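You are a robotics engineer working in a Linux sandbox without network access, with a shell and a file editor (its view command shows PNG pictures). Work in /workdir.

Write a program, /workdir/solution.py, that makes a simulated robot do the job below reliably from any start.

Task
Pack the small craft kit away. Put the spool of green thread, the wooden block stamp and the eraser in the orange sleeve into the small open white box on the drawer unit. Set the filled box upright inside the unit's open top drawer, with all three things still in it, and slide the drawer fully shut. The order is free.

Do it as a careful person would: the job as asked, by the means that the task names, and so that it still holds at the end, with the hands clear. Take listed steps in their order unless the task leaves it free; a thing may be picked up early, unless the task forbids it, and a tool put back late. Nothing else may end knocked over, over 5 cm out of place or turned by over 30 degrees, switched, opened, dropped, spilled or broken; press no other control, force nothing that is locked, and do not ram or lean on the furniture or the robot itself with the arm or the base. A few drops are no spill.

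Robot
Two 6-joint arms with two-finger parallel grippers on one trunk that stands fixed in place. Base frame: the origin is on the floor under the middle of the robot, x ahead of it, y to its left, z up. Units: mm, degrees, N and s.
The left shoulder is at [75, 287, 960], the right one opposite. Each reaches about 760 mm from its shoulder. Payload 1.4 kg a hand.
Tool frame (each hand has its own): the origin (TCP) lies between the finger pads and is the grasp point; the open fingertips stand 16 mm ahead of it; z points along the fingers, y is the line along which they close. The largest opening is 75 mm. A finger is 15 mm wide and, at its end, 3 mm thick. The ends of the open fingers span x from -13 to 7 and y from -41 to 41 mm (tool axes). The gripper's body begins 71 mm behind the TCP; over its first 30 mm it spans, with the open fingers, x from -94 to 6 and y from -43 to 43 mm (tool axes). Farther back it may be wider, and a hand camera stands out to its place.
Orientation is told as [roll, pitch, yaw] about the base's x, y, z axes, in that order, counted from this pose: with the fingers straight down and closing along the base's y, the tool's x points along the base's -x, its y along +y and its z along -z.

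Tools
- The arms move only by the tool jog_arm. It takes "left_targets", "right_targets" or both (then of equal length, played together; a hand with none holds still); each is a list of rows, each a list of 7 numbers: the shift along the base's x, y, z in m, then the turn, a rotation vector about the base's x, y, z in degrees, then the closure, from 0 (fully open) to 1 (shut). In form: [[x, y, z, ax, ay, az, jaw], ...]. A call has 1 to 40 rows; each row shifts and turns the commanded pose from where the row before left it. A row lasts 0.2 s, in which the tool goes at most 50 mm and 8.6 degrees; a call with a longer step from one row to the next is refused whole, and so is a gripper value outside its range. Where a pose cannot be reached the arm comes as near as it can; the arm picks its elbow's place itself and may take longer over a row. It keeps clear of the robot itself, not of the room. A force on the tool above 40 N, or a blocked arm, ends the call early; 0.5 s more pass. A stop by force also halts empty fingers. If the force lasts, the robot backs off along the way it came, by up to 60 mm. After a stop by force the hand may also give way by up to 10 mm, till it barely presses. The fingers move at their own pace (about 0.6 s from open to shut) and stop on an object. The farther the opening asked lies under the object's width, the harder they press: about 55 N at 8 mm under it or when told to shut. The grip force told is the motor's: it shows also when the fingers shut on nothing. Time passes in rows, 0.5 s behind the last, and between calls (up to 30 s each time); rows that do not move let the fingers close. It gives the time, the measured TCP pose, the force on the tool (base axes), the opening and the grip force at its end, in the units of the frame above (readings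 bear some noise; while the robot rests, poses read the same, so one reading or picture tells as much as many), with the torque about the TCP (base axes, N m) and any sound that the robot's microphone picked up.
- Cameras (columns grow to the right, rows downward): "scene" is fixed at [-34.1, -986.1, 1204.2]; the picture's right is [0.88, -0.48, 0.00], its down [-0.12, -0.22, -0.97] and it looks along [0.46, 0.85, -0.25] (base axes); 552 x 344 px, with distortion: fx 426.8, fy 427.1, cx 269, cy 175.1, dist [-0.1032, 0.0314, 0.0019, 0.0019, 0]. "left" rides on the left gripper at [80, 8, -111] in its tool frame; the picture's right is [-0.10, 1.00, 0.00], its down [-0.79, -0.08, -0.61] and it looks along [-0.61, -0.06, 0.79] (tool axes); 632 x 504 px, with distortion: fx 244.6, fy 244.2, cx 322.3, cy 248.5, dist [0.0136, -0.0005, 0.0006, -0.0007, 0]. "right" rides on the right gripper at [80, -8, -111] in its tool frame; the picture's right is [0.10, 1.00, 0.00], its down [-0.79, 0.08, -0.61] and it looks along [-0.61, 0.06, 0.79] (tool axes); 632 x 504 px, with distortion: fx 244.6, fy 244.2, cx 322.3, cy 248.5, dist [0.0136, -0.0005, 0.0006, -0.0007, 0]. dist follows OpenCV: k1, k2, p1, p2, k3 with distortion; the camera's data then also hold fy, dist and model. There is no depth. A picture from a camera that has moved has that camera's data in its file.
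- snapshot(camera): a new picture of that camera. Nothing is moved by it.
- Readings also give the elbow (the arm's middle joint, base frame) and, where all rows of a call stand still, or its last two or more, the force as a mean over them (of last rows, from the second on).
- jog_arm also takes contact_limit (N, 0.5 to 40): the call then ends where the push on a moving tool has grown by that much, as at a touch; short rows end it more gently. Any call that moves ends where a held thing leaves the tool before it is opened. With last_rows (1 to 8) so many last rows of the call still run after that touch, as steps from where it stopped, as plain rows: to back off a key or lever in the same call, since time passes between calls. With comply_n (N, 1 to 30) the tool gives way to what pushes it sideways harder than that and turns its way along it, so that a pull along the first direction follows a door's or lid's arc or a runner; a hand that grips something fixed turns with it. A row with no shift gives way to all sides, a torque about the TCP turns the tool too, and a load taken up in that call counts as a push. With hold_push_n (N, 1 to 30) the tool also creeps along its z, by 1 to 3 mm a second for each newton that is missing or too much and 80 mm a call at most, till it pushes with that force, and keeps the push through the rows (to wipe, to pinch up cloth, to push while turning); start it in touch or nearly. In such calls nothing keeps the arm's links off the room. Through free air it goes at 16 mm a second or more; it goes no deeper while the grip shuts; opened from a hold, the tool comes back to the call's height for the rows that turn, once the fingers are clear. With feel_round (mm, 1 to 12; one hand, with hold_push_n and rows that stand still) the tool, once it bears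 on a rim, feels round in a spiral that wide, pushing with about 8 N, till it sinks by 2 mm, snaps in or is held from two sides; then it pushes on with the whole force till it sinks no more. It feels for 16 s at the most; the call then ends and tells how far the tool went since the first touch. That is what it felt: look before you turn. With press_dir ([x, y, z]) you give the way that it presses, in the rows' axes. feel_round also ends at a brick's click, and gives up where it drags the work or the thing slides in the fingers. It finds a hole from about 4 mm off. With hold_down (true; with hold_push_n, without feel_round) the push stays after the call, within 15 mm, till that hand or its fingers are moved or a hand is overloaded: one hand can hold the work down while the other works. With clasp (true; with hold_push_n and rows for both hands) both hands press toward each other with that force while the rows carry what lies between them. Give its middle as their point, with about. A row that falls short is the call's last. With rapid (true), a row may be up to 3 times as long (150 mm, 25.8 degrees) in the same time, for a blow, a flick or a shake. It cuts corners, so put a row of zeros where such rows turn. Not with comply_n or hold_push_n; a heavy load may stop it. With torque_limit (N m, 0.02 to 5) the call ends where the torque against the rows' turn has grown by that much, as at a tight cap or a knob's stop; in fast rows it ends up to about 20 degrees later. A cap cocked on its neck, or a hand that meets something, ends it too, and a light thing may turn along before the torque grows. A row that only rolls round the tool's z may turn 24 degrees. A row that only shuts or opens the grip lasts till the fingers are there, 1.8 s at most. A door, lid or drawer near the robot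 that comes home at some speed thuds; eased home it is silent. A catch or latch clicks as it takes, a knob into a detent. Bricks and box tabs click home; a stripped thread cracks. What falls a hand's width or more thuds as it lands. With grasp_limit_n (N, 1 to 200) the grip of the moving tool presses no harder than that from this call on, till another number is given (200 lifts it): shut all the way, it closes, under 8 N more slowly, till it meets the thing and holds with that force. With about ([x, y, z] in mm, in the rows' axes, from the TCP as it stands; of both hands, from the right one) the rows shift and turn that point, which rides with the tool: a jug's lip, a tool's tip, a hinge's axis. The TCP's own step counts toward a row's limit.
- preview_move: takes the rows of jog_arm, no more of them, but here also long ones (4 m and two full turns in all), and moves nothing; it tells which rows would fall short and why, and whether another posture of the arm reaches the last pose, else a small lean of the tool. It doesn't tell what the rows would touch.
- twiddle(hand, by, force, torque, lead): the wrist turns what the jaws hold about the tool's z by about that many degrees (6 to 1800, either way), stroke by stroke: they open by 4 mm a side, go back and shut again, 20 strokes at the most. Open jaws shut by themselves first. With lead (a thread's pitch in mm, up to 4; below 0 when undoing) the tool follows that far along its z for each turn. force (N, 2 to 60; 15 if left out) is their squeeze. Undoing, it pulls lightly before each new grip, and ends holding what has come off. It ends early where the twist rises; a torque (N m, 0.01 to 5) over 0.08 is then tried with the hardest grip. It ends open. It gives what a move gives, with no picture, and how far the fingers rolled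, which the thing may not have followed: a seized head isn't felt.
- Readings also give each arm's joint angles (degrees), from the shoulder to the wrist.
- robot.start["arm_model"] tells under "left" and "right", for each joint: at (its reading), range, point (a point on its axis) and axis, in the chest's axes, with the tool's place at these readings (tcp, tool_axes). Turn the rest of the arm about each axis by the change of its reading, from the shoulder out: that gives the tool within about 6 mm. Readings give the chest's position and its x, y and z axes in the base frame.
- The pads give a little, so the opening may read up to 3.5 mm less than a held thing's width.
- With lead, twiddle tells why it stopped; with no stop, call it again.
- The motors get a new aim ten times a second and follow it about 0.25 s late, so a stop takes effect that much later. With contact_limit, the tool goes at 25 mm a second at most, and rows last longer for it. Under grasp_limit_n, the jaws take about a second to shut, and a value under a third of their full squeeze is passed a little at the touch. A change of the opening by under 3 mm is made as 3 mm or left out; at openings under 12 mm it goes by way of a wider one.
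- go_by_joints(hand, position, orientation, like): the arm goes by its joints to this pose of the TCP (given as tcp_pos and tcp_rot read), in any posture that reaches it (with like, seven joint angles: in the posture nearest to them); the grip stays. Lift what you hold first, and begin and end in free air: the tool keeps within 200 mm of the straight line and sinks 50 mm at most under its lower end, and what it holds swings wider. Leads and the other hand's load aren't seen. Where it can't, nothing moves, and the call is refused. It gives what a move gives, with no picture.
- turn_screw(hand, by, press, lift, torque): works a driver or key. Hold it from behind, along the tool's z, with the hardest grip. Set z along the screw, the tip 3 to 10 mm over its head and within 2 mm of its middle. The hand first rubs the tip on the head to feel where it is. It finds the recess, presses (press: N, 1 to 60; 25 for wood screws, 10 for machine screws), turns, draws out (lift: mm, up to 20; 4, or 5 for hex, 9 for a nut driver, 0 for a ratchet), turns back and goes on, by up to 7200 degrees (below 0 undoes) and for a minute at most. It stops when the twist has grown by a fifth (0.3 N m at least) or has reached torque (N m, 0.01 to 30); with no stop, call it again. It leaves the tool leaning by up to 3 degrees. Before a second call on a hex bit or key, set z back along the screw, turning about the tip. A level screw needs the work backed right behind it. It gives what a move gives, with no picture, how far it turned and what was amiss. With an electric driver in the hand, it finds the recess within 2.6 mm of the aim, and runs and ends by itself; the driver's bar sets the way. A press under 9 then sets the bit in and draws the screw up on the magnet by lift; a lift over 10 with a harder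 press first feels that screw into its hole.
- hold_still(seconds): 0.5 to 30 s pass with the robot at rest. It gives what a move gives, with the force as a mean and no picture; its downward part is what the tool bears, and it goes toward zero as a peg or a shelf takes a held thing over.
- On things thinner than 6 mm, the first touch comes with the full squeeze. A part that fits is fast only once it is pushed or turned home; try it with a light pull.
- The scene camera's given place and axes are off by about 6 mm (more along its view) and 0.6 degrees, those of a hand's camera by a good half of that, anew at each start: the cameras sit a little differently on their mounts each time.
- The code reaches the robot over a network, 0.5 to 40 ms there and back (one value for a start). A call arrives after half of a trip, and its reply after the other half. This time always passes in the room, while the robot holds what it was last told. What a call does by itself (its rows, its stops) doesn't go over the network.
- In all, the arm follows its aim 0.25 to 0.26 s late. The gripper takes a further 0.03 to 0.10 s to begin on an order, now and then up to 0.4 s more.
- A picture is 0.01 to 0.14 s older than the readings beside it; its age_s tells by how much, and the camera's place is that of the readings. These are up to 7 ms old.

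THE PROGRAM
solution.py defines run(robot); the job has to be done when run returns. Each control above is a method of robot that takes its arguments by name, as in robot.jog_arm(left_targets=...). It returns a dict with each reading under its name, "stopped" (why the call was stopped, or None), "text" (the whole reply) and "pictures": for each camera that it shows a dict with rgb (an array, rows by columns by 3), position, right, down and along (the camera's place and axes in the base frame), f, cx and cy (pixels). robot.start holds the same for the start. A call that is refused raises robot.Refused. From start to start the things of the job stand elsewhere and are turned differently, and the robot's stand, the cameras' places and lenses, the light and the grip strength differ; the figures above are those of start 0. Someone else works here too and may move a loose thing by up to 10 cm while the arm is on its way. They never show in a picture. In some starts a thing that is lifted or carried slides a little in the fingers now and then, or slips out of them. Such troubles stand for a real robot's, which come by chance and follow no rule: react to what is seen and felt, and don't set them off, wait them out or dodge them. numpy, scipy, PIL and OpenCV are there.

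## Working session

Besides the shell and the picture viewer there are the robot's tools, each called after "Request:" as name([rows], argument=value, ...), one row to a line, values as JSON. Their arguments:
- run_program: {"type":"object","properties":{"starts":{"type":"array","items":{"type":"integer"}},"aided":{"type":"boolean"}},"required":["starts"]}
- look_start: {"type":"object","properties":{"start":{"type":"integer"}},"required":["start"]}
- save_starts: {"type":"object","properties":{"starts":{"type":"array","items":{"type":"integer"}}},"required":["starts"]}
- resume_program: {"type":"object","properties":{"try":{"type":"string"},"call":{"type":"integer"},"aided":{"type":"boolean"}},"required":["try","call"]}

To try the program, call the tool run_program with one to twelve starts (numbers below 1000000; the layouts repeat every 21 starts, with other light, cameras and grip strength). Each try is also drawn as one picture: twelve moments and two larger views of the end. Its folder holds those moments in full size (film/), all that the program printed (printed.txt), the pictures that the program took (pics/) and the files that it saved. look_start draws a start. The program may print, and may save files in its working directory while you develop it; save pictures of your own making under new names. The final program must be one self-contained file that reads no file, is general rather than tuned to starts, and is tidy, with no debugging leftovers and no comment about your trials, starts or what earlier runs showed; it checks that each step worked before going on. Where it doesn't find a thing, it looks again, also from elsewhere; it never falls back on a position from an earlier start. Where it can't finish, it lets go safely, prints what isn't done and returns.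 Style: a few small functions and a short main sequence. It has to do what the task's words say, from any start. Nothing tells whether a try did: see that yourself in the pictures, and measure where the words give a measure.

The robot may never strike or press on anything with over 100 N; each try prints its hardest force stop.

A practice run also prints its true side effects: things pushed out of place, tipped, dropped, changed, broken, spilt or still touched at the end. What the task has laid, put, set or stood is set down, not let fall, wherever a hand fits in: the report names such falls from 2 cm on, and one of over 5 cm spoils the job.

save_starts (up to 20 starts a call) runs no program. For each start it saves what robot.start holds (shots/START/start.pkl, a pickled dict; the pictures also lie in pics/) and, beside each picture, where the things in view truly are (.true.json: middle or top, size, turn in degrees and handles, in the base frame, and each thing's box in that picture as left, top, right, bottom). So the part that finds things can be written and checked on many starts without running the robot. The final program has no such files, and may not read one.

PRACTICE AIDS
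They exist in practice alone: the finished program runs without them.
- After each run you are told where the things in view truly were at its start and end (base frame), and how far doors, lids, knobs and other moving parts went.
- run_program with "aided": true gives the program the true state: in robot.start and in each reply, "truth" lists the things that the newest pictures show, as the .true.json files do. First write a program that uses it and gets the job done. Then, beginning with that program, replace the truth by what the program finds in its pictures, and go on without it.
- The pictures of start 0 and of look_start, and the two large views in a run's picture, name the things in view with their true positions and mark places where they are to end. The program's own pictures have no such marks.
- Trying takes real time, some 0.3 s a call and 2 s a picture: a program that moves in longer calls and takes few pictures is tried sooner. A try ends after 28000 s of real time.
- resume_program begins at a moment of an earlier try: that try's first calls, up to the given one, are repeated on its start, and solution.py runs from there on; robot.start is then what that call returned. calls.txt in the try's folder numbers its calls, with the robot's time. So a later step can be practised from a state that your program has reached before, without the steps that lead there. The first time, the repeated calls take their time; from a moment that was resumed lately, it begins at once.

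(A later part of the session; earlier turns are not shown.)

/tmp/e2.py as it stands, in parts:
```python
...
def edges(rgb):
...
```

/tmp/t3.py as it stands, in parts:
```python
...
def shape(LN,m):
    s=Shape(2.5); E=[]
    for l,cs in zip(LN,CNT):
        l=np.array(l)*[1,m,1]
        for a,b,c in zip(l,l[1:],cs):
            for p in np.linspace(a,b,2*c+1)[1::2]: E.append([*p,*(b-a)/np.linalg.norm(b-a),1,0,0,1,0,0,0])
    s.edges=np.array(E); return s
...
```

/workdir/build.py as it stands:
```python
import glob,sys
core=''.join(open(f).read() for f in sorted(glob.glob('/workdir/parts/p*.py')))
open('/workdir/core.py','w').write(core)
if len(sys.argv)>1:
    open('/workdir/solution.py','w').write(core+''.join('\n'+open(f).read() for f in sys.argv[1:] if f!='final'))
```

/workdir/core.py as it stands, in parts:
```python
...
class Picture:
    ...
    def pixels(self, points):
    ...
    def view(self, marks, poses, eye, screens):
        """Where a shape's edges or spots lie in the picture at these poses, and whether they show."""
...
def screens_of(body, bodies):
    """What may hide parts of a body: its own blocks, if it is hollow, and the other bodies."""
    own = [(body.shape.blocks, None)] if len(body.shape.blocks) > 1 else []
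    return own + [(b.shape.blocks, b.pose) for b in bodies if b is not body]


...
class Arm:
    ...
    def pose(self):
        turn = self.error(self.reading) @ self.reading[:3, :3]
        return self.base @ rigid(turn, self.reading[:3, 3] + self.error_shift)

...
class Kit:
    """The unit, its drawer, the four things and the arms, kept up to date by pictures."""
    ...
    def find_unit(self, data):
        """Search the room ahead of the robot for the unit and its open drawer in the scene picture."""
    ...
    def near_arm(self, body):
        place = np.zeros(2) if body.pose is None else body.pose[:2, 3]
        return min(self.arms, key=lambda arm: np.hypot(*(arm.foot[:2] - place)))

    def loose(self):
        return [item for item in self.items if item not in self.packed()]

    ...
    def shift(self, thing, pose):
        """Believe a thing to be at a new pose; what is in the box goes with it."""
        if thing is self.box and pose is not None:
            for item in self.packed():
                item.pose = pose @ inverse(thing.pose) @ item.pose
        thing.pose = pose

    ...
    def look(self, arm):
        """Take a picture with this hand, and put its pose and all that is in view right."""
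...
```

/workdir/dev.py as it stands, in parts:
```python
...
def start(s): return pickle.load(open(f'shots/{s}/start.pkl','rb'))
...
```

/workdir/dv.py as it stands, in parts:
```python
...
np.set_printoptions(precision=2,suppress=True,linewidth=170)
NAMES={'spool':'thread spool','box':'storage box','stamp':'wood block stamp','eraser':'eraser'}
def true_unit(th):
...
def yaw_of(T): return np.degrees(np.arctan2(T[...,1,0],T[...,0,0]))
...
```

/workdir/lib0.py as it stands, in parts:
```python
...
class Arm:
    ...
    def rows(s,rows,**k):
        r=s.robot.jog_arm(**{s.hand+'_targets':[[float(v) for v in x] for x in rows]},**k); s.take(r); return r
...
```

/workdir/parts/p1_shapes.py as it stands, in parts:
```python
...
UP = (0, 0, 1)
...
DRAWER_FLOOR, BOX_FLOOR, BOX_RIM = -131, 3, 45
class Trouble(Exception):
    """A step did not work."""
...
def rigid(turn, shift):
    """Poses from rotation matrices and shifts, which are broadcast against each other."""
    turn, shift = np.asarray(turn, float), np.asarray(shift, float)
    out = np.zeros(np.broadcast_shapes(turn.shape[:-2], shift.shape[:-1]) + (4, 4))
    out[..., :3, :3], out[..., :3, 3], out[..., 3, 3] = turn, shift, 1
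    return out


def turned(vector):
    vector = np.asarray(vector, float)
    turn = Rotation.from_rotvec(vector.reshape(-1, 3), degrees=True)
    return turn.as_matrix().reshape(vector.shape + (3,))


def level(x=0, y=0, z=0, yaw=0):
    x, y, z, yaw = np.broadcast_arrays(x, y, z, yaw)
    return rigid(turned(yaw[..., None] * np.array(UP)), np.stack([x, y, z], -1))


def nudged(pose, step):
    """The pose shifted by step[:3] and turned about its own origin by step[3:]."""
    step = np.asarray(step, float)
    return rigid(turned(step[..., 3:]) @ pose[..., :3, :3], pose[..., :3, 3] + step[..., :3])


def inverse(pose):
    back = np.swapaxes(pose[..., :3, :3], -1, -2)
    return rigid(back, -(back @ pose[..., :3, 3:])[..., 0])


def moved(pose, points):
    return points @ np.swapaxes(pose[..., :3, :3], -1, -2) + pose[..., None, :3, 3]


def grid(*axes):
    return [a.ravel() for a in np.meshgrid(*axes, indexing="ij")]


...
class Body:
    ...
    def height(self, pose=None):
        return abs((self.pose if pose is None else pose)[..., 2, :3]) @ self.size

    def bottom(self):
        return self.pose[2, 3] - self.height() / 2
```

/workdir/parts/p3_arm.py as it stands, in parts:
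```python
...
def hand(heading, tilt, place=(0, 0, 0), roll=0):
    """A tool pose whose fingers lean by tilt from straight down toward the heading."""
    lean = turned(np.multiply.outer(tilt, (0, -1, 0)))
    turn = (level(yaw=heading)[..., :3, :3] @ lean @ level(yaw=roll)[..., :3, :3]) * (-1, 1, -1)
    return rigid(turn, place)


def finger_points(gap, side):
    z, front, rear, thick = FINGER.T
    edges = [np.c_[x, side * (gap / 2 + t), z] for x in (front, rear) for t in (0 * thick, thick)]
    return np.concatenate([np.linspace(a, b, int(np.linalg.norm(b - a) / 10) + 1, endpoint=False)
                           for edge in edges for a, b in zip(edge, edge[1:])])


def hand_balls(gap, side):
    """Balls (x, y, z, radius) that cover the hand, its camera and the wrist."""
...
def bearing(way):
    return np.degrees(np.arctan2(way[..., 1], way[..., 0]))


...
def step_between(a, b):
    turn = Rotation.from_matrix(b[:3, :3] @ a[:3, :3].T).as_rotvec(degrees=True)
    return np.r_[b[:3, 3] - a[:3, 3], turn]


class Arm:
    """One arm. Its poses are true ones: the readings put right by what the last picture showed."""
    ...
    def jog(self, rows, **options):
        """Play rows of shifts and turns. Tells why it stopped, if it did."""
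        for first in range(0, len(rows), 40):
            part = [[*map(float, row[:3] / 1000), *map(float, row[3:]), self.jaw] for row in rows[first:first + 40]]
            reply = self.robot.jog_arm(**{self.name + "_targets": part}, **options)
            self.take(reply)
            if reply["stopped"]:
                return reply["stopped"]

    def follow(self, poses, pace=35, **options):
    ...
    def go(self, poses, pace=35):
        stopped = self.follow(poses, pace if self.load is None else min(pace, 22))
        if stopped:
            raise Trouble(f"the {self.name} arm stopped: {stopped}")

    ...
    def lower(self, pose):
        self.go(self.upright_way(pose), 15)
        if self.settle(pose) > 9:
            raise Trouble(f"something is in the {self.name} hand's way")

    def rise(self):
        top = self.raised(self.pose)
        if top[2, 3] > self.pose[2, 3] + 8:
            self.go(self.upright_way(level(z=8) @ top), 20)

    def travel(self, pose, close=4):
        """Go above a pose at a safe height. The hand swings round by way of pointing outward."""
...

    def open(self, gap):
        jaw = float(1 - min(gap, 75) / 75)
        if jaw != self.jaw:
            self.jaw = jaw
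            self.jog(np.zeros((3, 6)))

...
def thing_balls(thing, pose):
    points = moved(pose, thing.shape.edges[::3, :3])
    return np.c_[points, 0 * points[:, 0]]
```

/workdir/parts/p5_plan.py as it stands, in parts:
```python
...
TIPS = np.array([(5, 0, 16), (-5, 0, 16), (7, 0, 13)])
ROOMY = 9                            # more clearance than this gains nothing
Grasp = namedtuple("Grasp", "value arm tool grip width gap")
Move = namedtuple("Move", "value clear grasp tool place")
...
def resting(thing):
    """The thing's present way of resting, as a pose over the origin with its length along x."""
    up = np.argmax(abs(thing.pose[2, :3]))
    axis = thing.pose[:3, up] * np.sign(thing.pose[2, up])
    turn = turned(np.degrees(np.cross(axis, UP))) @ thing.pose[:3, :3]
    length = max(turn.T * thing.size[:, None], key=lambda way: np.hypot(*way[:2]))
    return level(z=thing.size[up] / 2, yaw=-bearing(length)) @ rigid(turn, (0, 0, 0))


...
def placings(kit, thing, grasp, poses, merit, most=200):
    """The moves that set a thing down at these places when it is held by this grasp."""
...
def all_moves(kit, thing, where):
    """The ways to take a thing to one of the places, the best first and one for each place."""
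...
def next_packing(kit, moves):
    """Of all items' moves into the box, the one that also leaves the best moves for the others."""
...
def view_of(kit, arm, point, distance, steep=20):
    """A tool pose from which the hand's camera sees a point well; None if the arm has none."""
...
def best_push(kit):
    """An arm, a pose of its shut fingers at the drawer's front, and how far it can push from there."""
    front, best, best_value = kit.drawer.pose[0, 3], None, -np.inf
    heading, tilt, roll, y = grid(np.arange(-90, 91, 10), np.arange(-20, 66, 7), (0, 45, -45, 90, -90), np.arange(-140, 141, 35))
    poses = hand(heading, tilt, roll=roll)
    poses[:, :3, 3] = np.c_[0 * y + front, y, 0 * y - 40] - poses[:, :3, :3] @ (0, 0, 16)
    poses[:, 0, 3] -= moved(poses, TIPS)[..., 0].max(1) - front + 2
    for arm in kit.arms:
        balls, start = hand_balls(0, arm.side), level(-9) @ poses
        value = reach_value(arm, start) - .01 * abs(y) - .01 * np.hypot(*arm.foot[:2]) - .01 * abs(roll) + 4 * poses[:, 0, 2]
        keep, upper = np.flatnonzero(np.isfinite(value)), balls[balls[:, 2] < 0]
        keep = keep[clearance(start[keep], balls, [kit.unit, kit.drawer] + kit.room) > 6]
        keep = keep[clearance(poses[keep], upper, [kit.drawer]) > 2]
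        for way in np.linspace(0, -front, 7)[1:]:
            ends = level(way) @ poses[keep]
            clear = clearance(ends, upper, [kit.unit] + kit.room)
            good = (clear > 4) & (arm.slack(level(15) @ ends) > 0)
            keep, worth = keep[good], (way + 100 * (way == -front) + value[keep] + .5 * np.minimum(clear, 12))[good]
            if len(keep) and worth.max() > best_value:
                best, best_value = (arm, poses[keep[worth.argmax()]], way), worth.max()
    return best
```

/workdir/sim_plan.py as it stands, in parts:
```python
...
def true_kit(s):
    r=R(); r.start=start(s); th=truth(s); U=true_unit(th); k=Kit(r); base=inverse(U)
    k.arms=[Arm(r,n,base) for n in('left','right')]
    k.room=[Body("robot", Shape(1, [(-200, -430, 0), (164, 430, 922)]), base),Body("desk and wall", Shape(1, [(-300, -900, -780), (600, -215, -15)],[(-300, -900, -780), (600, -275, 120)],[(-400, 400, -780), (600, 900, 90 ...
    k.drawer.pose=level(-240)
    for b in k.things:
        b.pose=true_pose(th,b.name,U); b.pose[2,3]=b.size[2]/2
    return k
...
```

View /workdir/start0/pics/000_scene.png

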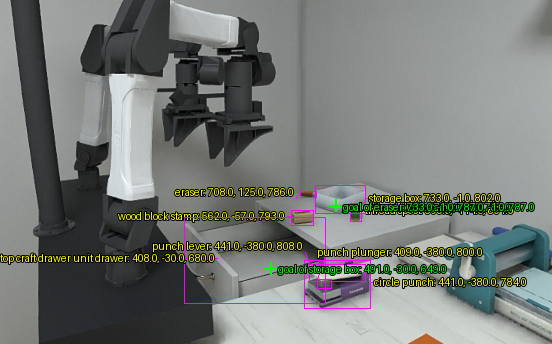

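```bash
cd /workdir && cat > /tmp/lay.py <<'E'
from dv import *
from sim_plan import true_kit
for s in range(21):
    k=true_kit(s); U=inverse(k.arms[0].base)
    print(s,'unit %.0f %.0f yaw %.0f'%(U[0,3],U[1,3],yaw_of(U)),'feet',[np.round(a.foot[:2]).astype(int).tolist() for a in k.arms],' | '.join('%s %.0f,%.0f y%.0f r%.0f'%(b.name[:3],*b.pose[:2,3],yaw_of(b.pose)%180,min(np.hypot(*(a.foot[:2]-b.pose[:2,3])) for a in k.arms)) for b in k.things))
E
python /tmp/lay.py; cat dev.py | head -60; ls viz | head -50; ls runs
```

```text
0 unit 531 -30 yaw 0 feet [[-471, 330], [-471, -270]] box 202,29 y15 r736 | sta 31,-27 y167 r558 | era 177,155 y137 r671 | spo 168,-84 y179 r666
1 unit 581 20 yaw 0 feet [[-521, 280], [-521, -320]] box 127,-6 y173 r708 | sta 31,-130 y28 r584 | era 115,148 y136 r650 | spo 103,-148 y43 r647
2 unit 467 354 yaw 45 feet [[-326, 250], [-751, -175]] box 145,59 y55 r508 | sta 30,-97 y109 r497 | era 194,177 y157 r525 | spo 258,-99 y73 r681
3 unit 531 20 yaw 0 feet [[-471, 280], [-471, -320]] box 73,-27 y99 r618 | sta 204,-147 y24 r697 | era 136,124 y123 r627 | spo 273,-123 y154 r770
4 unit 581 -30 yaw 0 feet [[-521, 330], [-521, -270]] box 97,11 y43 r679 | sta 35,-147 y100 r569 | era 149,126 y169 r700 | spo 128,-146 y94 r661
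5 unit 467 354 yaw 45 feet [[-326, 250], [-751, -175]] box 220,-9 y165 r604 | sta 89,-160 y112 r583 | era 196,116 y176 r539 | spo 41,-64 y77 r483
6 unit 467 354 yaw 45 feet [[-326, 250], [-751, -175]] box 121,66 y171 r483 | sta 84,-141 y44 r566 | era 104,152 y3 r441 | spo 263,-42 y20 r658
7 unit 631 -30 yaw 0 feet [[-571, 330], [-571, -270]] box 76,-18 y174 r694 | sta 103,-118 y160 r691 | era 52,188 y4 r639 | spo 103,-188 y7 r679
8 unit 481 -30 yaw 0 feet [[-421, 330], [-421, -270]] box 156,3 y17 r638 | sta 19,-14 y89 r509 | era 71,162 y48 r520 | spo 250,-151 y126 r681
9 unit 531 -80 yaw 0 feet [[-471, 380], [-471, -220]] box 184,35 y158 r703 | sta 35,-173 y32 r508 | era 87,152 y15 r603 | spo 143,-162 y87 r617
10 unit 467 354 yaw 45 feet [[-326, 250], [-751, -175]] box 65,127 y97 r411 | sta 51,-173 y117 r567 | era 185,133 y29 r524 | spo 250,-126 y57 r688
11 unit 531 -30 yaw 0 feet [[-471, 330], [-471, -270]] box 78,-42 y108 r594 | sta 110,-163 y174 r591 | era 158,118 y175 r664 | spo 202,-4 y111 r724
12 unit 581 -30 yaw 0 feet [[-521, 330], [-521, -270]] box 204,82 y139 r766 | sta 25,-116 y150 r567 | era 50,90 y61 r619 | spo 185,-44 y90 r741
13 unit 531 -80 yaw 0 feet [[-471, 380], [-471, -220]] box 149,-33 y172 r648 | sta 68,-155 y8 r543 | era 141,135 y59 r659 | spo 221,-142 y3 r696
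14 unit 432 248 yaw 45 feet [[-227, 300], [-651, -124]] box 116,-8 y115 r461 | sta 23,-141 y40 r506 | era 193,132 y66 r452 | spo 253,-102 y81 r625
15 unit 396 425 yaw 45 feet [[-326, 149], [-751, -275]] box 37,80 y92 r370 | sta 35,-151 y55 r470 | era 170,49 y76 r506 | spo 238,-29 y17 r592
16 unit 531 20 yaw 0 feet [[-471, 280], [-471, -320]] box 57,26 y89 r586 | sta 95,-132 y109 r596 | era 153,62 y80 r661 | spo 202,-56 y108 r723
17 unit 481 -30 yaw 0 feet [[-421, 330], [-421, -270]] box 65,86 y149 r544 | sta 94,-169 y86 r525 | era 183,73 y70 r656 | spo 243,-76 y164 r692
18 unit 481 -30 yaw 0 feet [[-421, 330], [-421, -270]] box 161,25 y178 r652 | sta 66,-104 y106 r515 | era 87,144 y101 r541 | spo 185,-64 y146 r640
19 unit 467 354 yaw 45 feet [[-326, 250], [-751, -175]] box 218,25 y83 r589 | sta 70,3 y153 r467 | era 88,135 y117 r430 | spo 168,-107 y94 r610
20 unit 481 -30 yaw 0 feet [[-421, 330], [-421, -270]] box 207,4 y166 r685 | sta 27,-112 y101 r475 | era 90,108 y118 r557 | spo 259,-151 y84 r690
import pickle,json,glob,numpy as np,cv2
from scipy.spatial.transform import Rotation as Rot
from tools_mont import mont
np.set_printoptions(precision=2,suppress=True,linewidth=170)
def start(s): return pickle.load(open(f'shots/{s}/start.pkl','rb'))
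def truth(s):
    th={}
    for f in glob.glob(f'shots/{s}/pics/*.true.json'):
        for t in json.load(open(f))['things']: th[t['name']]=t
    return th
def rz(d): return Rot.from_euler('z',d,degrees=True).as_matrix()
def unit_pose(th):
    t=th['top craft drawer unit drawer inside']
    return np.array([t['top'][0],t['top'][1],0.]),t['yaw']+90
def cam_of(pic,d=np.zeros(6)):
    R=np.array([pic['right'],pic['down'],pic['along']]).T
    return np.array(pic['position'])+d[:3], Rot.from_rotvec(np.radians(d[3:])).as_matrix()@R
def proj(pic,P,d=np.zeros(6)):
    c,R=cam_of(pic,d); X=(np.atleast_2d(P)-c)@R
    x,y=X[:,0]/X[:,2],X[:,1]/X[:,2]; k1,k2,p1,p2,k3=pic['dist']; r2=x*x+y*y; g=1+k1*r2+k2*r2*r2
    return np.c_[pic['f']*(x*g+2*p1*x*y+p2*(r2+2*x*x))+pic['cx'],pic['fy']*(y*g+p1*(r2+2*y*y)+2*p2*x*y)+pic['cy']]
a.png
b.png
l1.png
left.png
right.png
s1.png
s2.png
003_start0
004_start0
005_start0
006_start1
007_start14
```

```bash
cd /workdir && python - <<'E'
from dv import *
r=start(0)['arm_model']['left']
for j in (r['joints'] if 'joints' in r else r): print(j)
for s in range(21):
    st=start(s); print(s,np.round(st['left_tcp_pos']),np.round(st['right_tcp_pos']),end=' | ')
E
ls shots/2/pics
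```

```text
at
range
point
axis
slides
tcp
tool_axes
0 [ 257.   95. 1016.] [ 289. -165. 1016.] | 1 [ 295.  153. 1017.] [ 262. -461. 1015.] | 2 [ 281.  338. 1016.] [ 397. -303.  884.] | 3 [ 253.  105. 1016.] [ 260. -462. 1015.] | 4 [ 261.   76. 1017.] [ 298. -147. 1016.] | 5 [ 280.  361. 1016.] [ 397. -298.  884.] | 6 [ 261.  338. 1016.] [ 397. -303.  884.] | 7 [ 261.   84. 1016.] [ 278. -182. 1016.] | 8 [ 256.   92. 1017.] [ 294. -157. 1016.] | 9 [ 267.   62. 1017.] [ 274. -190. 1016.] | 10 [ 232.  317. 1015.] [ 397. -303.  885.] | 11 [ 257.   94. 1017.] [ 285. -173. 1016.] | 12 [ 303.  137. 1017.] [ 301. -152. 1020.] | 13 [ 265.   63. 1017.] [ 280. -180. 1016.] | 14 [ 233.  316. 1015.] [ 398. -303.  884.] | 15 [ 158.  538. 1015.] [ 398. -300.  884.] | 16 [ 304.  135. 1017.] [ 301. -141. 1016.] | 17 [ 254.   98. 1017.] [ 283. -176. 1016.] | 18 [ 252.  109. 1016.] [ 293. -163. 1016.] | 19 [ 247.  369. 1016.] [ 397. -303.  884.] | 20 [ 253.  101. 1016.] [ 279. -180. 1016.] | 000_left.json
000_left.png
000_left.true.json
000_right.json
000_right.png
000_right.true.json
000_scene.json
000_scene.png
000_scene.true.json
```

```bash
cd /workdir && python - <<'E'
from dv import *
ims=[np.ascontiguousarray(start(s)['pictures']['scene']['rgb'][...,::-1]) for s in (2,14,15,3)]
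cv2.imwrite('viz/a.png',np.vstack([np.hstack(ims[:2]),np.hstack(ims[2:])]))
E
```

```text
(no output)
```

View /workdir/viz/a.png

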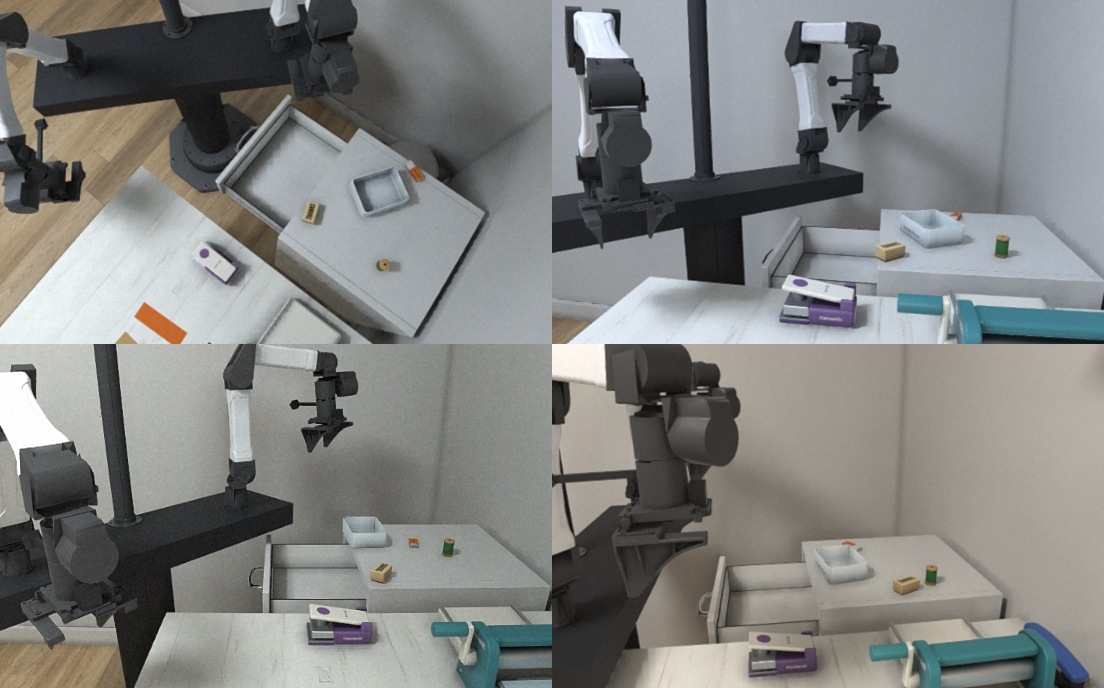

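```bash
cd /workdir && python - <<'E'
import re
def sub(f,a,b,n=1):
    s=open(f).read(); assert a in s,(f,a); open(f,'w').write(s.replace(a,b,n))
sub('parts/p3_arm.py','''    points = moved(pose, thing.shape.edges[::3, :3])
    return''','''    x, y, z = thing.size / 2
    underside = np.array(grid(np.arange(12 - x, x - 8, 18), np.arange(12 - y, y - 8, 18), [-z])).T
    points = moved(pose, np.r_[thing.shape.edges[::3, :3], underside])
    return''')
sub('parts/p3_arm.py','''    def open(self, gap):''','''    def park(self):
        x, y, _ = self.reading[:3, 3]
        if x > 420 or y * self.side < 240:
            self.travel(self.base @ hand(0, 0, (290, 280 * self.side, 1016)), 30)

    def open(self, gap):''')
sub('parts/p5_plan.py','''    up = np.argmax(abs(thing.pose[2, :3]))
    axis = thing.pose[:3, up] * np.sign(thing.pose[2, up])
    turn = turned(np.degrees(np.cross(axis, UP))) @ thing.pose[:3, :3]
    length = max(turn.T * thing.size[:, None], key=lambda way: np.hypot(*way[:2]))
    return level(z=thing.size[up] / 2, yaw=-bearing(length)) @ rigid(turn, (0, 0, 0))
''','''    pose = squared(thing.pose)
    length = max(pose[:3, :3].T * thing.size[:, None], key=lambda way: np.hypot(*way[:2]))
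    return level(z=thing.height(pose) / 2, yaw=-bearing(length)) @ rigid(pose[:3, :3], (0, 0, 0))
''')
sub('parts/p1_shapes.py','''def inverse(pose):''','''def squared(pose):
    """The pose without its lean: the axis that is nearest to upright is made so."""
    up = np.argmax(abs(pose[2, :3]))
    lean = np.cross(pose[:3, up] * np.sign(pose[2, up]), UP)
    return nudged(pose, np.r_[0, 0, 0, np.degrees(lean) / np.sinc(np.arcsin(np.linalg.norm(lean)) / np.pi)])


def inverse(pose):''')
sub('parts/p5_plan.py','''    poses[:, 0, 3] -= moved(poses, TIPS)[..., 0].max(1) - front + 2
''','''    tips = moved(poses, np.r_[finger_points(0, 1), finger_points(0, -1)])
    poses[:, 0, 3] -= np.where(tips[..., 2] < -15, tips[..., 0], -np.inf).max(1) - front
''')
sub('parts/p5_plan.py','''        balls, start = hand_balls(0, arm.side), level(-9) @ poses''','''        balls, start = hand_balls(0, arm.side), level(-PUSH_START) @ poses''')
sub('parts/p5_plan.py','''Grasp = namedtuple''','''PUSH_START = 12                      # how far before the drawer's front a push begins
Grasp = namedtuple''')
E
cat > parts/p6_task.py <<'E'


# ---------------------------------------------------------------- handling

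def take_turn(kit, arm):
    """Move the other arm out of the way, and let this one get its bearings before its first task."""
    for other in kit.arms:
        if other is not arm:
            other.park()
    if not arm.sighted:
        arm.travel(view_of(kit, arm, np.array([130, 0, 0]), 400, 38), 15)
        kit.look(arm)


def look_at(kit, arm, point, distance, steep):
    pose = view_of(kit, arm, np.array(point), distance, steep)
    if pose is not None:
        take_turn(kit, arm)
        arm.open(75)
        arm.travel(pose, 15)
        kit.look(arm)


def find_things(kit):
    """Look from one side after another until every thing is found."""
    views = [((130, 0, 0), 330, 38), ((200, 110, 0), 260, 40), ((200, -110, 0), 260, 40), ((60, 120, 0), 240, 25),
             ((60, -120, 0), 240, 25), ((-110, 0, DRAWER_FLOOR), 330, 5), ((300, 0, 0), 300, 50)]
    for point, distance, steep in views:
        if all(thing.pose is not None for thing in kit.things):
            return
        look_at(kit, min(kit.arms, key=lambda arm: np.hypot(*(arm.foot - point)[:2])), point, distance, steep)
    missing = [thing.name for thing in kit.things if thing.pose is None]
    if missing:
        raise Trouble("not found: " + ", ".join(missing))


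def follow_thing(kit, thing, before, grasp):
    """The grasp as it is for the thing's newly seen pose, if that is about the same."""
    if thing.pose is None:
        raise Trouble(f"the {thing.name} is not where it was")
    turn = (bearing((thing.pose @ inverse(before))[:3, 0]) + 90) % 180 - 90
    if thing is kit.spool and abs(thing.pose[2, 2]) > .7:
        turn = 0
    if np.linalg.norm((thing.pose - before)[:3, 3]) > 12 or abs(turn) > 12 or abs(thing.height() - thing.height(before)) > 3:
        raise Trouble(f"the {thing.name} lies elsewhere now")
    tool = level(*thing.pose[:3, 3], turn) @ level(*-before[:3, 3]) @ grasp.tool
    return grasp._replace(tool=tool, grip=grasp.grip @ inverse(before) @ grasp.tool @ inverse(tool) @ thing.pose)


def pick_up(kit, thing, planned):
    arm, before = planned.arm, thing.pose
    take_turn(kit, arm)
    grasp = follow_thing(kit, thing, before, planned)
    arm.open(grasp.gap)
    arm.travel(grasp.tool)
    kit.look(arm)
    grasp = follow_thing(kit, thing, before, planned)
    arm.travel(grasp.tool, 2)
    arm.lower(grasp.tool)
    kit.look(arm)
    grasp = follow_thing(kit, thing, before, planned)
    arm.lower(grasp.tool)
    arm.open(0)
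    arm.load, arm.grip = thing, inverse(arm.pose) @ grasp.tool @ grasp.grip
    if abs(arm.gap - grasp.width + 1) > 5:
        raise Trouble(f"the fingers missed the {thing.name}")
    arm.rise()
    return grasp


def check_load(kit, arm):
    kit.look(arm)
    if not arm.load.seen and (arm.load is kit.box or arm.gap < 5):
        raise Trouble(f"the {arm.load.name} is not in the fingers")


def adapt(kit, thing, move, where):
    """The move nearest to the planned one that suits the grip and the places as they are now."""
    arm = move.grasp.arm
    grasp = move.grasp._replace(grip=inverse(arm.pose) @ squared(arm.pose @ arm.grip))
    poses, merit = where(kit, thing)
    tools = poses @ inverse(grasp.grip)
    apart = np.linalg.norm((tools - move.tool)[:, :3, 3], axis=1) + 40 * np.linalg.norm((tools - move.tool)[:, :3, 1], axis=1)
    moves = placings(kit, thing, grasp, poses, merit - .15 * apart, 400)
    if not moves:
        raise Trouble(f"no room for the {thing.name}")
    return max(moves, key=lambda move: move.value)


def set_down(kit, thing, move, where):
    arm = move.grasp.arm
    arm.travel(move.tool)
    check_load(kit, arm)
    move = adapt(kit, thing, move, where)
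    arm.travel(move.tool, 2)
    arm.lower(level(z=12) @ move.tool)
    check_load(kit, arm)
    move = adapt(kit, thing, move, where)
    arm.lower(move.tool)
    kit.shift(thing, move.place)
    arm.load = None
    arm.open(move.grasp.width + 9)
    arm.rise()
    kit.look(arm)


def carry(kit, thing, move, where):
    pick_up(kit, thing, move.grasp)
    set_down(kit, thing, move, where)


def let_go(kit):
    for arm in kit.arms:
        if arm.load is not None:
            arm.load = None
            arm.open(arm.gap + 12)
        arm.rise()


# ---------------------------------------------------------------- the job

def bring_nearer(kit, thing):
    moves = all_moves(kit, thing, nearer)
    if moves and np.linalg.norm((moves[0].place - thing.pose)[:3]) > 25:
        carry(kit, thing, moves[0], nearer)
        return True
    return False


def pack_one(kit, fetched):
    """Put one more item in the box, or else bring the box or an item to where that is easier."""
    moves = {item: all_moves(kit, item, in_box) for item in kit.loose()}
    item, move, value = next_packing(kit, moves)
    if value < -6 * len(moves) - 2:
        for thing in [kit.box] + [i for i in moves if not moves[i] or moves[i][0].value < -8]:
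            if thing not in fetched:
                done = bring_nearer(kit, thing)
                fetched.append(thing)
                if done:
                    return
    if item is None:
        fetched.clear()
        raise Trouble("no way to pack the " + ", ".join(i.name for i in moves))
    carry(kit, item, move, in_box)


def stow_box(kit):
    moves = all_moves(kit, kit.box, in_drawer)
    if moves:
        carry(kit, kit.box, moves[0], in_drawer)
    elif not bring_nearer(kit, kit.box):
        raise Trouble("no way to carry the box")


def pack(kit, fetched):
    """One step toward a filled box in the drawer. Tells whether that is reached."""
    if not any(arm.sighted for arm in kit.arms):
        take_turn(kit, kit.near_arm(kit.box))
    find_things(kit)
    if kit.loose():
        pack_one(kit, fetched)
    elif kit.box.bottom() > DRAWER_FLOOR + 10:
        stow_box(kit)
    else:
        return True
    return False


def shut_drawer(kit):
    push = best_push(kit)
    if push is None:
        raise Trouble("no way to push the drawer")
    arm, pose, way = push
    take_turn(kit, arm)
    arm.open(0)
    arm.travel(level(-PUSH_START) @ pose)
    kit.look(arm)
    arm.travel(level(-PUSH_START) @ pose, 2)
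    arm.lower(level(-PUSH_START) @ pose)
    arm.follow([level(x) @ pose for x in np.arange(0, way - 15, 20)], 12)
    arm.follow([level(way + 12) @ pose], 4, contact_limit=15)
    kit.drawer.pose = level(min(kit.drawer.pose[0, 3] + (arm.pose - pose)[0, 3], 0))
    arm.go([level(-25) @ arm.pose], 15)
    arm.rise()
    return kit.drawer.pose[0, 3] > -5


def persist(kit, step, tries, *args):
    """Repeat a step until it tells that its aim is reached, starting afresh after any trouble."""
    for _ in range(tries):
        try:
            if step(kit, *args):
                return
        except Trouble as trouble:
            print("Starting afresh:", trouble)
            let_go(kit)
    raise Trouble("too many attempts")


def run(robot):
    kit = Kit(robot)
    kit.find_unit(robot.start["pictures"]["scene"])
    persist(kit, pack, 20, [])
    persist(kit, shut_drawer, 4)
    for arm in kit.arms:
        arm.park()
E
cat > debug.py <<'E'

# ---- dev logging
import time as _time, pickle as _pickle, traceback as _tb
np.set_printoptions(precision=1, suppress=True, linewidth=200)
_N = {'spool': 'thread spool', 'box': 'storage box', 'stamp': 'wood block stamp', 'eraser': 'eraser'}
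_D = dict(n=0, truth={}, U=None, t=0, t0=_time.time(), looks=[])
_logf = open('log.txt', 'w')
def _log(*a):
    print(f'[{_D["t"]:5.0f}|{_time.time()-_D["t0"]:4.0f}]', *a, file=_logf, flush=True)
def _tl(T): return f'({T[0,3]:.0f},{T[1,3]:.0f},{T[2,3]:.0f} t{np.degrees(np.arccos(np.clip(-T[2,2],-1,1))):.0f} h{bearing(T[:3,2]-T[:3,0]):.0f})'
def _note(r):
    _D['t'] = r.get('time_s', _D['t'])
    if r.get('truth'):
        tr = r['truth']; tr = tr['things'] if isinstance(tr, dict) and 'things' in tr else tr
        _D['truth'] = {t['name']: t for t in tr} if isinstance(tr, list) else tr
        t = _D['truth'].get('top craft drawer unit drawer inside')
        if _D['U'] is None and t: _D['U'] = level(t['top'][0], t['top'][1], 780, t['yaw'] + 90) @ level(40)
class _Rob:
    def __init__(s, r): s.r = r; s.start = r.start; s.Refused = r.Refused; s.n = 0; _note(r.start)
    def __getattr__(s, k):
        def f(**kw):
            r = getattr(s.r, k)(**kw); _note(r); s.n += 1
            if k == 'jog_arm':
                a = 'left' if 'left_targets' in kw else 'right'; rows = np.array(kw[a + '_targets'])
                _log(f'  #{s.n} jog {a[0]} n{len(rows)} d{rows[:,:3].sum(0)*1000} r{np.linalg.norm(rows[:,3:6].sum(0)):.0f} -> {np.array(r[a+"_tcp_pos"])} F{np.array(r[a+"_contact_force"])} gap {r[a+"_finger_gap"]}', r['stopped'] or '', *[l for l in r['text'].split('\n') if 'sound' in l.lower() or 'heard' in l.lower()])
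            return r
        return f
def _draw(pic, eye, bodies, k=1):
    im = np.ascontiguousarray(pic.data['rgb'][..., ::-1]).copy()
    for b in bodies:
        if b.pose is None: continue
        free = pic.free; pic.free = np.ones_like(free)
        P, _, _, seen, _ = pic.view(b.shape.edges, b.pose[None], eye, screens_of(b, [o for o in bodies if o.pose is not None])); pic.free = free
        for x, y in zip(*pic.pixels(P[seen])): cv2.circle(im, (int(round(x)), int(round(y))), 1, (0, 0, 255) if b.seen or b.colour is None else (255, 0, 0), -1)
    return im
def _state(kit):
    return dict(bodies={b.name: (None if b.pose is None else b.pose.copy()) for b in [kit.unit, kit.drawer] + kit.things}, base=kit.arms[0].base,
                arms={a.name: {k: (v.name if isinstance(v, Body) else v) for k, v in a.__dict__.items() if k != 'robot'} for a in kit.arms})
def _beliefs(kit):
    out = []
    for b in kit.things:
        s = b.name[:3] + ('+' if b.seen else '-')
        if hasattr(b, 'report'): s += '[%.0f %.0f %.0f]' % tuple(np.array(b.report) * 10); del b.report
        if b.pose is not None:
            s += '(%.0f,%.0f,%.0f y%.0f%s)' % (*b.pose[:3, 3], bearing(b.pose[:3, 0]) % 180, '' if b.pose[2, 2] > .99 else ' L%.0f' % np.degrees(np.arccos(np.clip(b.pose[2, 2], -1, 1))))
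            t = _D['truth'].get(_N[b.name])
            if t and _D['U'] is not None and 'centre' in t:
                T = inverse(_D['U']) @ level(*t['centre'], t.get('yaw', 0))
                s += 'e(%.0f,%.0f,%.0f y%.0f)' % (*(b.pose - T)[:3, 3], 0 if b is kit.spool else (bearing(b.pose[:3, 0]) - bearing(T[:3, 0]) + 90) % 180 - 90)
        out.append(s)
    return ' '.join(out) + ' dr%.0f' % kit.drawer.pose[0, 3]
_look = Kit.look
def _look2(kit, arm):
    before, st = arm.pose, _state(kit)
    pic = _look(kit, arm); _D['n'] += 1
    _log(f'LOOK {_D["n"]} {arm.name[0]} {_tl(arm.pose)} corr{step_between(before, arm.pose)}', _beliefs(kit))
    im = _draw(pic, arm.pose @ arm.mount, [kit.unit, kit.drawer] + kit.things)[::-1, ::-1].copy()
    cv2.putText(im, str(_D['n']), (5, 25), 0, .9, (0, 255, 255), 2); cv2.imwrite(f'look{_D["n"]:02d}.jpg', im)
    _pickle.dump(dict(data=pic.data, state=st, arm=arm.name, truth=_D['truth'], U=_D['U'], after=_state(kit)), open(f'look{_D["n"]:02d}.pkl', 'wb'))
    return pic
Kit.look = _look2
_carry = carry
def carry(kit, thing, move, where):
    g = move.grasp
    _log(f'CARRY {thing.name} {where.__name__} {g.arm.name} from {_tl(g.tool)} w{g.width:.0f} gap{g.gap:.0f} g{g.value:.0f} to {_tl(move.tool)} v{move.value:.0f} c{move.clear:.0f}')
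    return _carry(kit, thing, move, where)
def print(*a, _p=print, **k):
    if 'file' not in k: _log('PRINT', *a)
    _p(*a, **k)
_lower = Arm.lower
def _lower2(arm, pose, *a, **k):
    try: return _lower(arm, pose, *a, **k)
    finally: _log(f' lower to {_tl(pose)} left {step_between(arm.pose, pose)}')
Arm.lower = _lower2
_run = run
def run(robot):
    try: _run(_Rob(robot))
    except Exception:
        _log(_tb.format_exc()); raise
    finally: _log('END')
E
python build.py debug.py && python sim_plan.py 8 17 18 20 16
```

```text
8 (-9)sta>box[r t40 w32 g-0 v-2 c6 f3+0 18,0] (-3)spo>box[r t55 w28 g-1 v-2 c7 f3+0 -36,-12] (-1)era>box[r t45 w22 g-0 v-1 c10 f30+0 22,0] box>drawer[r t40 w3 g-0 v-0 c26 f-131+0 -136,45] push[r t6 h86 -0 200] push[r t57 h-50 5 40] 5s
17 (-34)box>near[l t30 w3 g0 v-38 c27 f0+0 73,-2] (-30)sta>box[r t25 w32 g-5 v-4 c9 f3+0 24,0] (-25)spo>box[r t55 w28 g-1 v-0 c9 f3+0 -36,-6] (-inf)FAIL ['eraser'] box>drawer[r t25 w3 g0 v0 c10 f-131+0 -124,0] push[r t6 h86 -0 200] push[r t57 h-50 5 40] 5s
18 (-16)sta>box[l t50 w32 g-4 v-10 c4 f3+0 24,-18] (-7)era>box[l t50 w22 g-2 v-3 c10 f30+0 20,-17] (-4)spo>box[r t45 w28 g-1 v-4 c5 f3+0 -30,0] box>drawer[l t45 w3 g-2 v-2 c26 f-131+0 -136,-45] push[r t6 h86 -0 200] push[r t57 h-50 5 40] 5s
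20 (-54)box>near[r t55 w3 g-1 v-12 c14 f0+0 73,-2] (-0)spo>box[r t55 w28 g-1 v-2 c7 f3+0 36,6] (-2)sta>box[r t25 w32 g0 v1 c9 f3+0 -24,-0] (-1)era>box[l t40 w22 g-0 v-1 c10 f30+0 -20,-0] box>drawer[r t25 w3 g0 v0 c10 f-131+0 -124,45] push[r t6 h86 -0 200] push[r t57 h-50 5 40] 7s
16 (-58)box>near[l t40 w3 g-0 v-44 c27 f0+0 73,-2] (-61)sta>near[r t50 w54 g-4 v-8 c10 f0+0 35,120] (-50)sta>box[l t40 w32 g-0 v0 c9 f3+0 12,12] (-inf)FAIL ['eraser', 'spool'] box>drawer[l t40 w3 g-0 v-0 c13 f-131+0 -112,-45] push[l t20 h80 145 240] 2s
```

Request:
run_program(starts=[0], aided=true)

```text
start 0: the program crashed; ended at 606 s after 284 calls; force stops 0; side effects: none; picture: runs/008_start0/film.png
truly, at the start (base frame, mm): thread spool middle [699.0, -114.0, 801.0], turned -1.0 degrees; storage box middle [733.0, -1.0, 802.0], turned -165.0 degrees; wood block stamp middle [562.0, -57.0, 793.0], turned -13.0 degrees; eraser middle [708.0, 125.0, 786.0], turned -43.0 degrees; top craft drawer unit drawer inside top [491.0, -30.0, 649.0], turned -90.0 degrees; top craft drawer unit drawer middle [408.0, -30.0, 680.0], slid to 240.0 (shut 0.0, open 335.0); punch plunger middle [409.0, -380.0, 800.0], slid to -0.0 (shut 0.0, open 16.0); punch lever middle [441.0, -380.0, 808.0], turned to -9.0 degrees (shut -9.0, open 2.0); circle punch middle [441.0, -380.0, 784.0], turned -90.0 degrees
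truly, at the end (base frame, mm): thread spool middle [699.0, -114.0, 801.0], turned -1.0 degrees; storage box middle [733.0, -1.0, 802.0], turned -165.0 degrees; wood block stamp middle [559.0, -190.0, 793.0], turned 0.0 degrees; eraser middle [708.0, 125.0, 786.0], turned -43.0 degrees; top craft drawer unit drawer inside top [491.0, -30.0, 649.0], turned -90.0 degrees; top craft drawer unit drawer middle [408.0, -30.0, 680.0], slid to 240.0 (shut 0.0, open 335.0); punch plunger middle [409.0, -380.0, 800.0], slid to -0.0 (shut 0.0, open 16.0); punch lever middle [441.0, -380.0, 808.0], turned to -9.0 degrees (shut -9.0, open 2.0); circle punch middle [441.0, -380.0, 784.0], turned -90.0 degrees; second craft drawer unit drawer middle [648.0, -30.0, 557.0], slid to 0.0 (shut 0.0, open 335.0); orange card strip middle [425.0, -590.0, 760.0], its own corners [[357.0, -619.0, 760.0], [497.0, -606.0, 760.0], [493.0, -562.0, 760.0], [353.0, -574.0, 760.0]], 100% lying open; third craft drawer unit drawer middle [648.0, -30.0, 435.0], slid to 0.0 (shut 0.0, open 335.0); press crank middle [599.0, -535.0, 863.0], turned to 0.0 degrees (shut 0.0, open 360.0)
truly, parts that move: top craft drawer unit drawer slides from 0 (shut) to 335 (open) mm: 240 at the start, 240 to 240 on the way, 240 at the end; punch plunger slides from 0 (shut) to 16 (open) mm: -0 at the start, -0 to -0 on the way, -0 at the end; punch lever turns from -9 (shut) to 2 (open) degrees: -9 at the start, -9 to -9 on the way, -9 at the end; press crank turns from 0 (shut) to 360 (open) degrees: 0 at the start, 0 to 0 on the way, 0 at the end; press roller turns from 0 (shut) to 360 (open) degrees: 0 at the start, 0 to 0 on the way, 0 at the end; stapler arm turns from 0 (shut) to 9 (open) degrees: -0 at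 the start, -0 to -0 on the way, -0 at the end; second craft drawer unit drawer slides from 0 (shut) to 335 (open) mm: 0 at the start, 0 to 0 on the way, 0 at the end; third craft drawer unit drawer slides from 0 (shut) to 335 (open) mm: 0 at the start, 0 to 0 on the way, 0 at the end
Starting afresh: the stamp lies elsewhere now
Starting afresh: the stamp lies elsewhere now
Starting afresh: the eraser is not where it was
Starting afresh: the eraser is not where it was
Starting afresh: the eraser is not where it was
Starting afresh: the eraser is not where it was
Starting afresh: the eraser is not where it was
Starting afresh: the eraser is not where it was
Starting afresh: the eraser is not where it was
Starting afresh: the eraser is not where it was
Starting afresh: the eraser is not where it was
Starting afresh: the eraser is not where it was
Starting afresh: the eraser is not where it was
Starting afresh: the eraser is not where it was
Starting afresh: the eraser is not where it was
Starting afresh: the eraser is not where it was
Starting afresh: the eraser is not where it was
Starting afresh: the eraser is not where it was
Starting afresh: the eraser is not where it was
Traceback (most recent call last):
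  File "solution.py", line 1347, in run
    try: _run(_Rob(robot))
         ~~~~^^^^^^^^^^^^^
  File "solution.py", line 1266, in run
    persist(kit, pack, 20, [])
    ~~~~~~~^^^^^^^^^^^^^^^^^^^
  File "solution.py", line 1260, in persist
    raise Trouble("too many attempts")
<run_path>.Trouble: too many attempts
```

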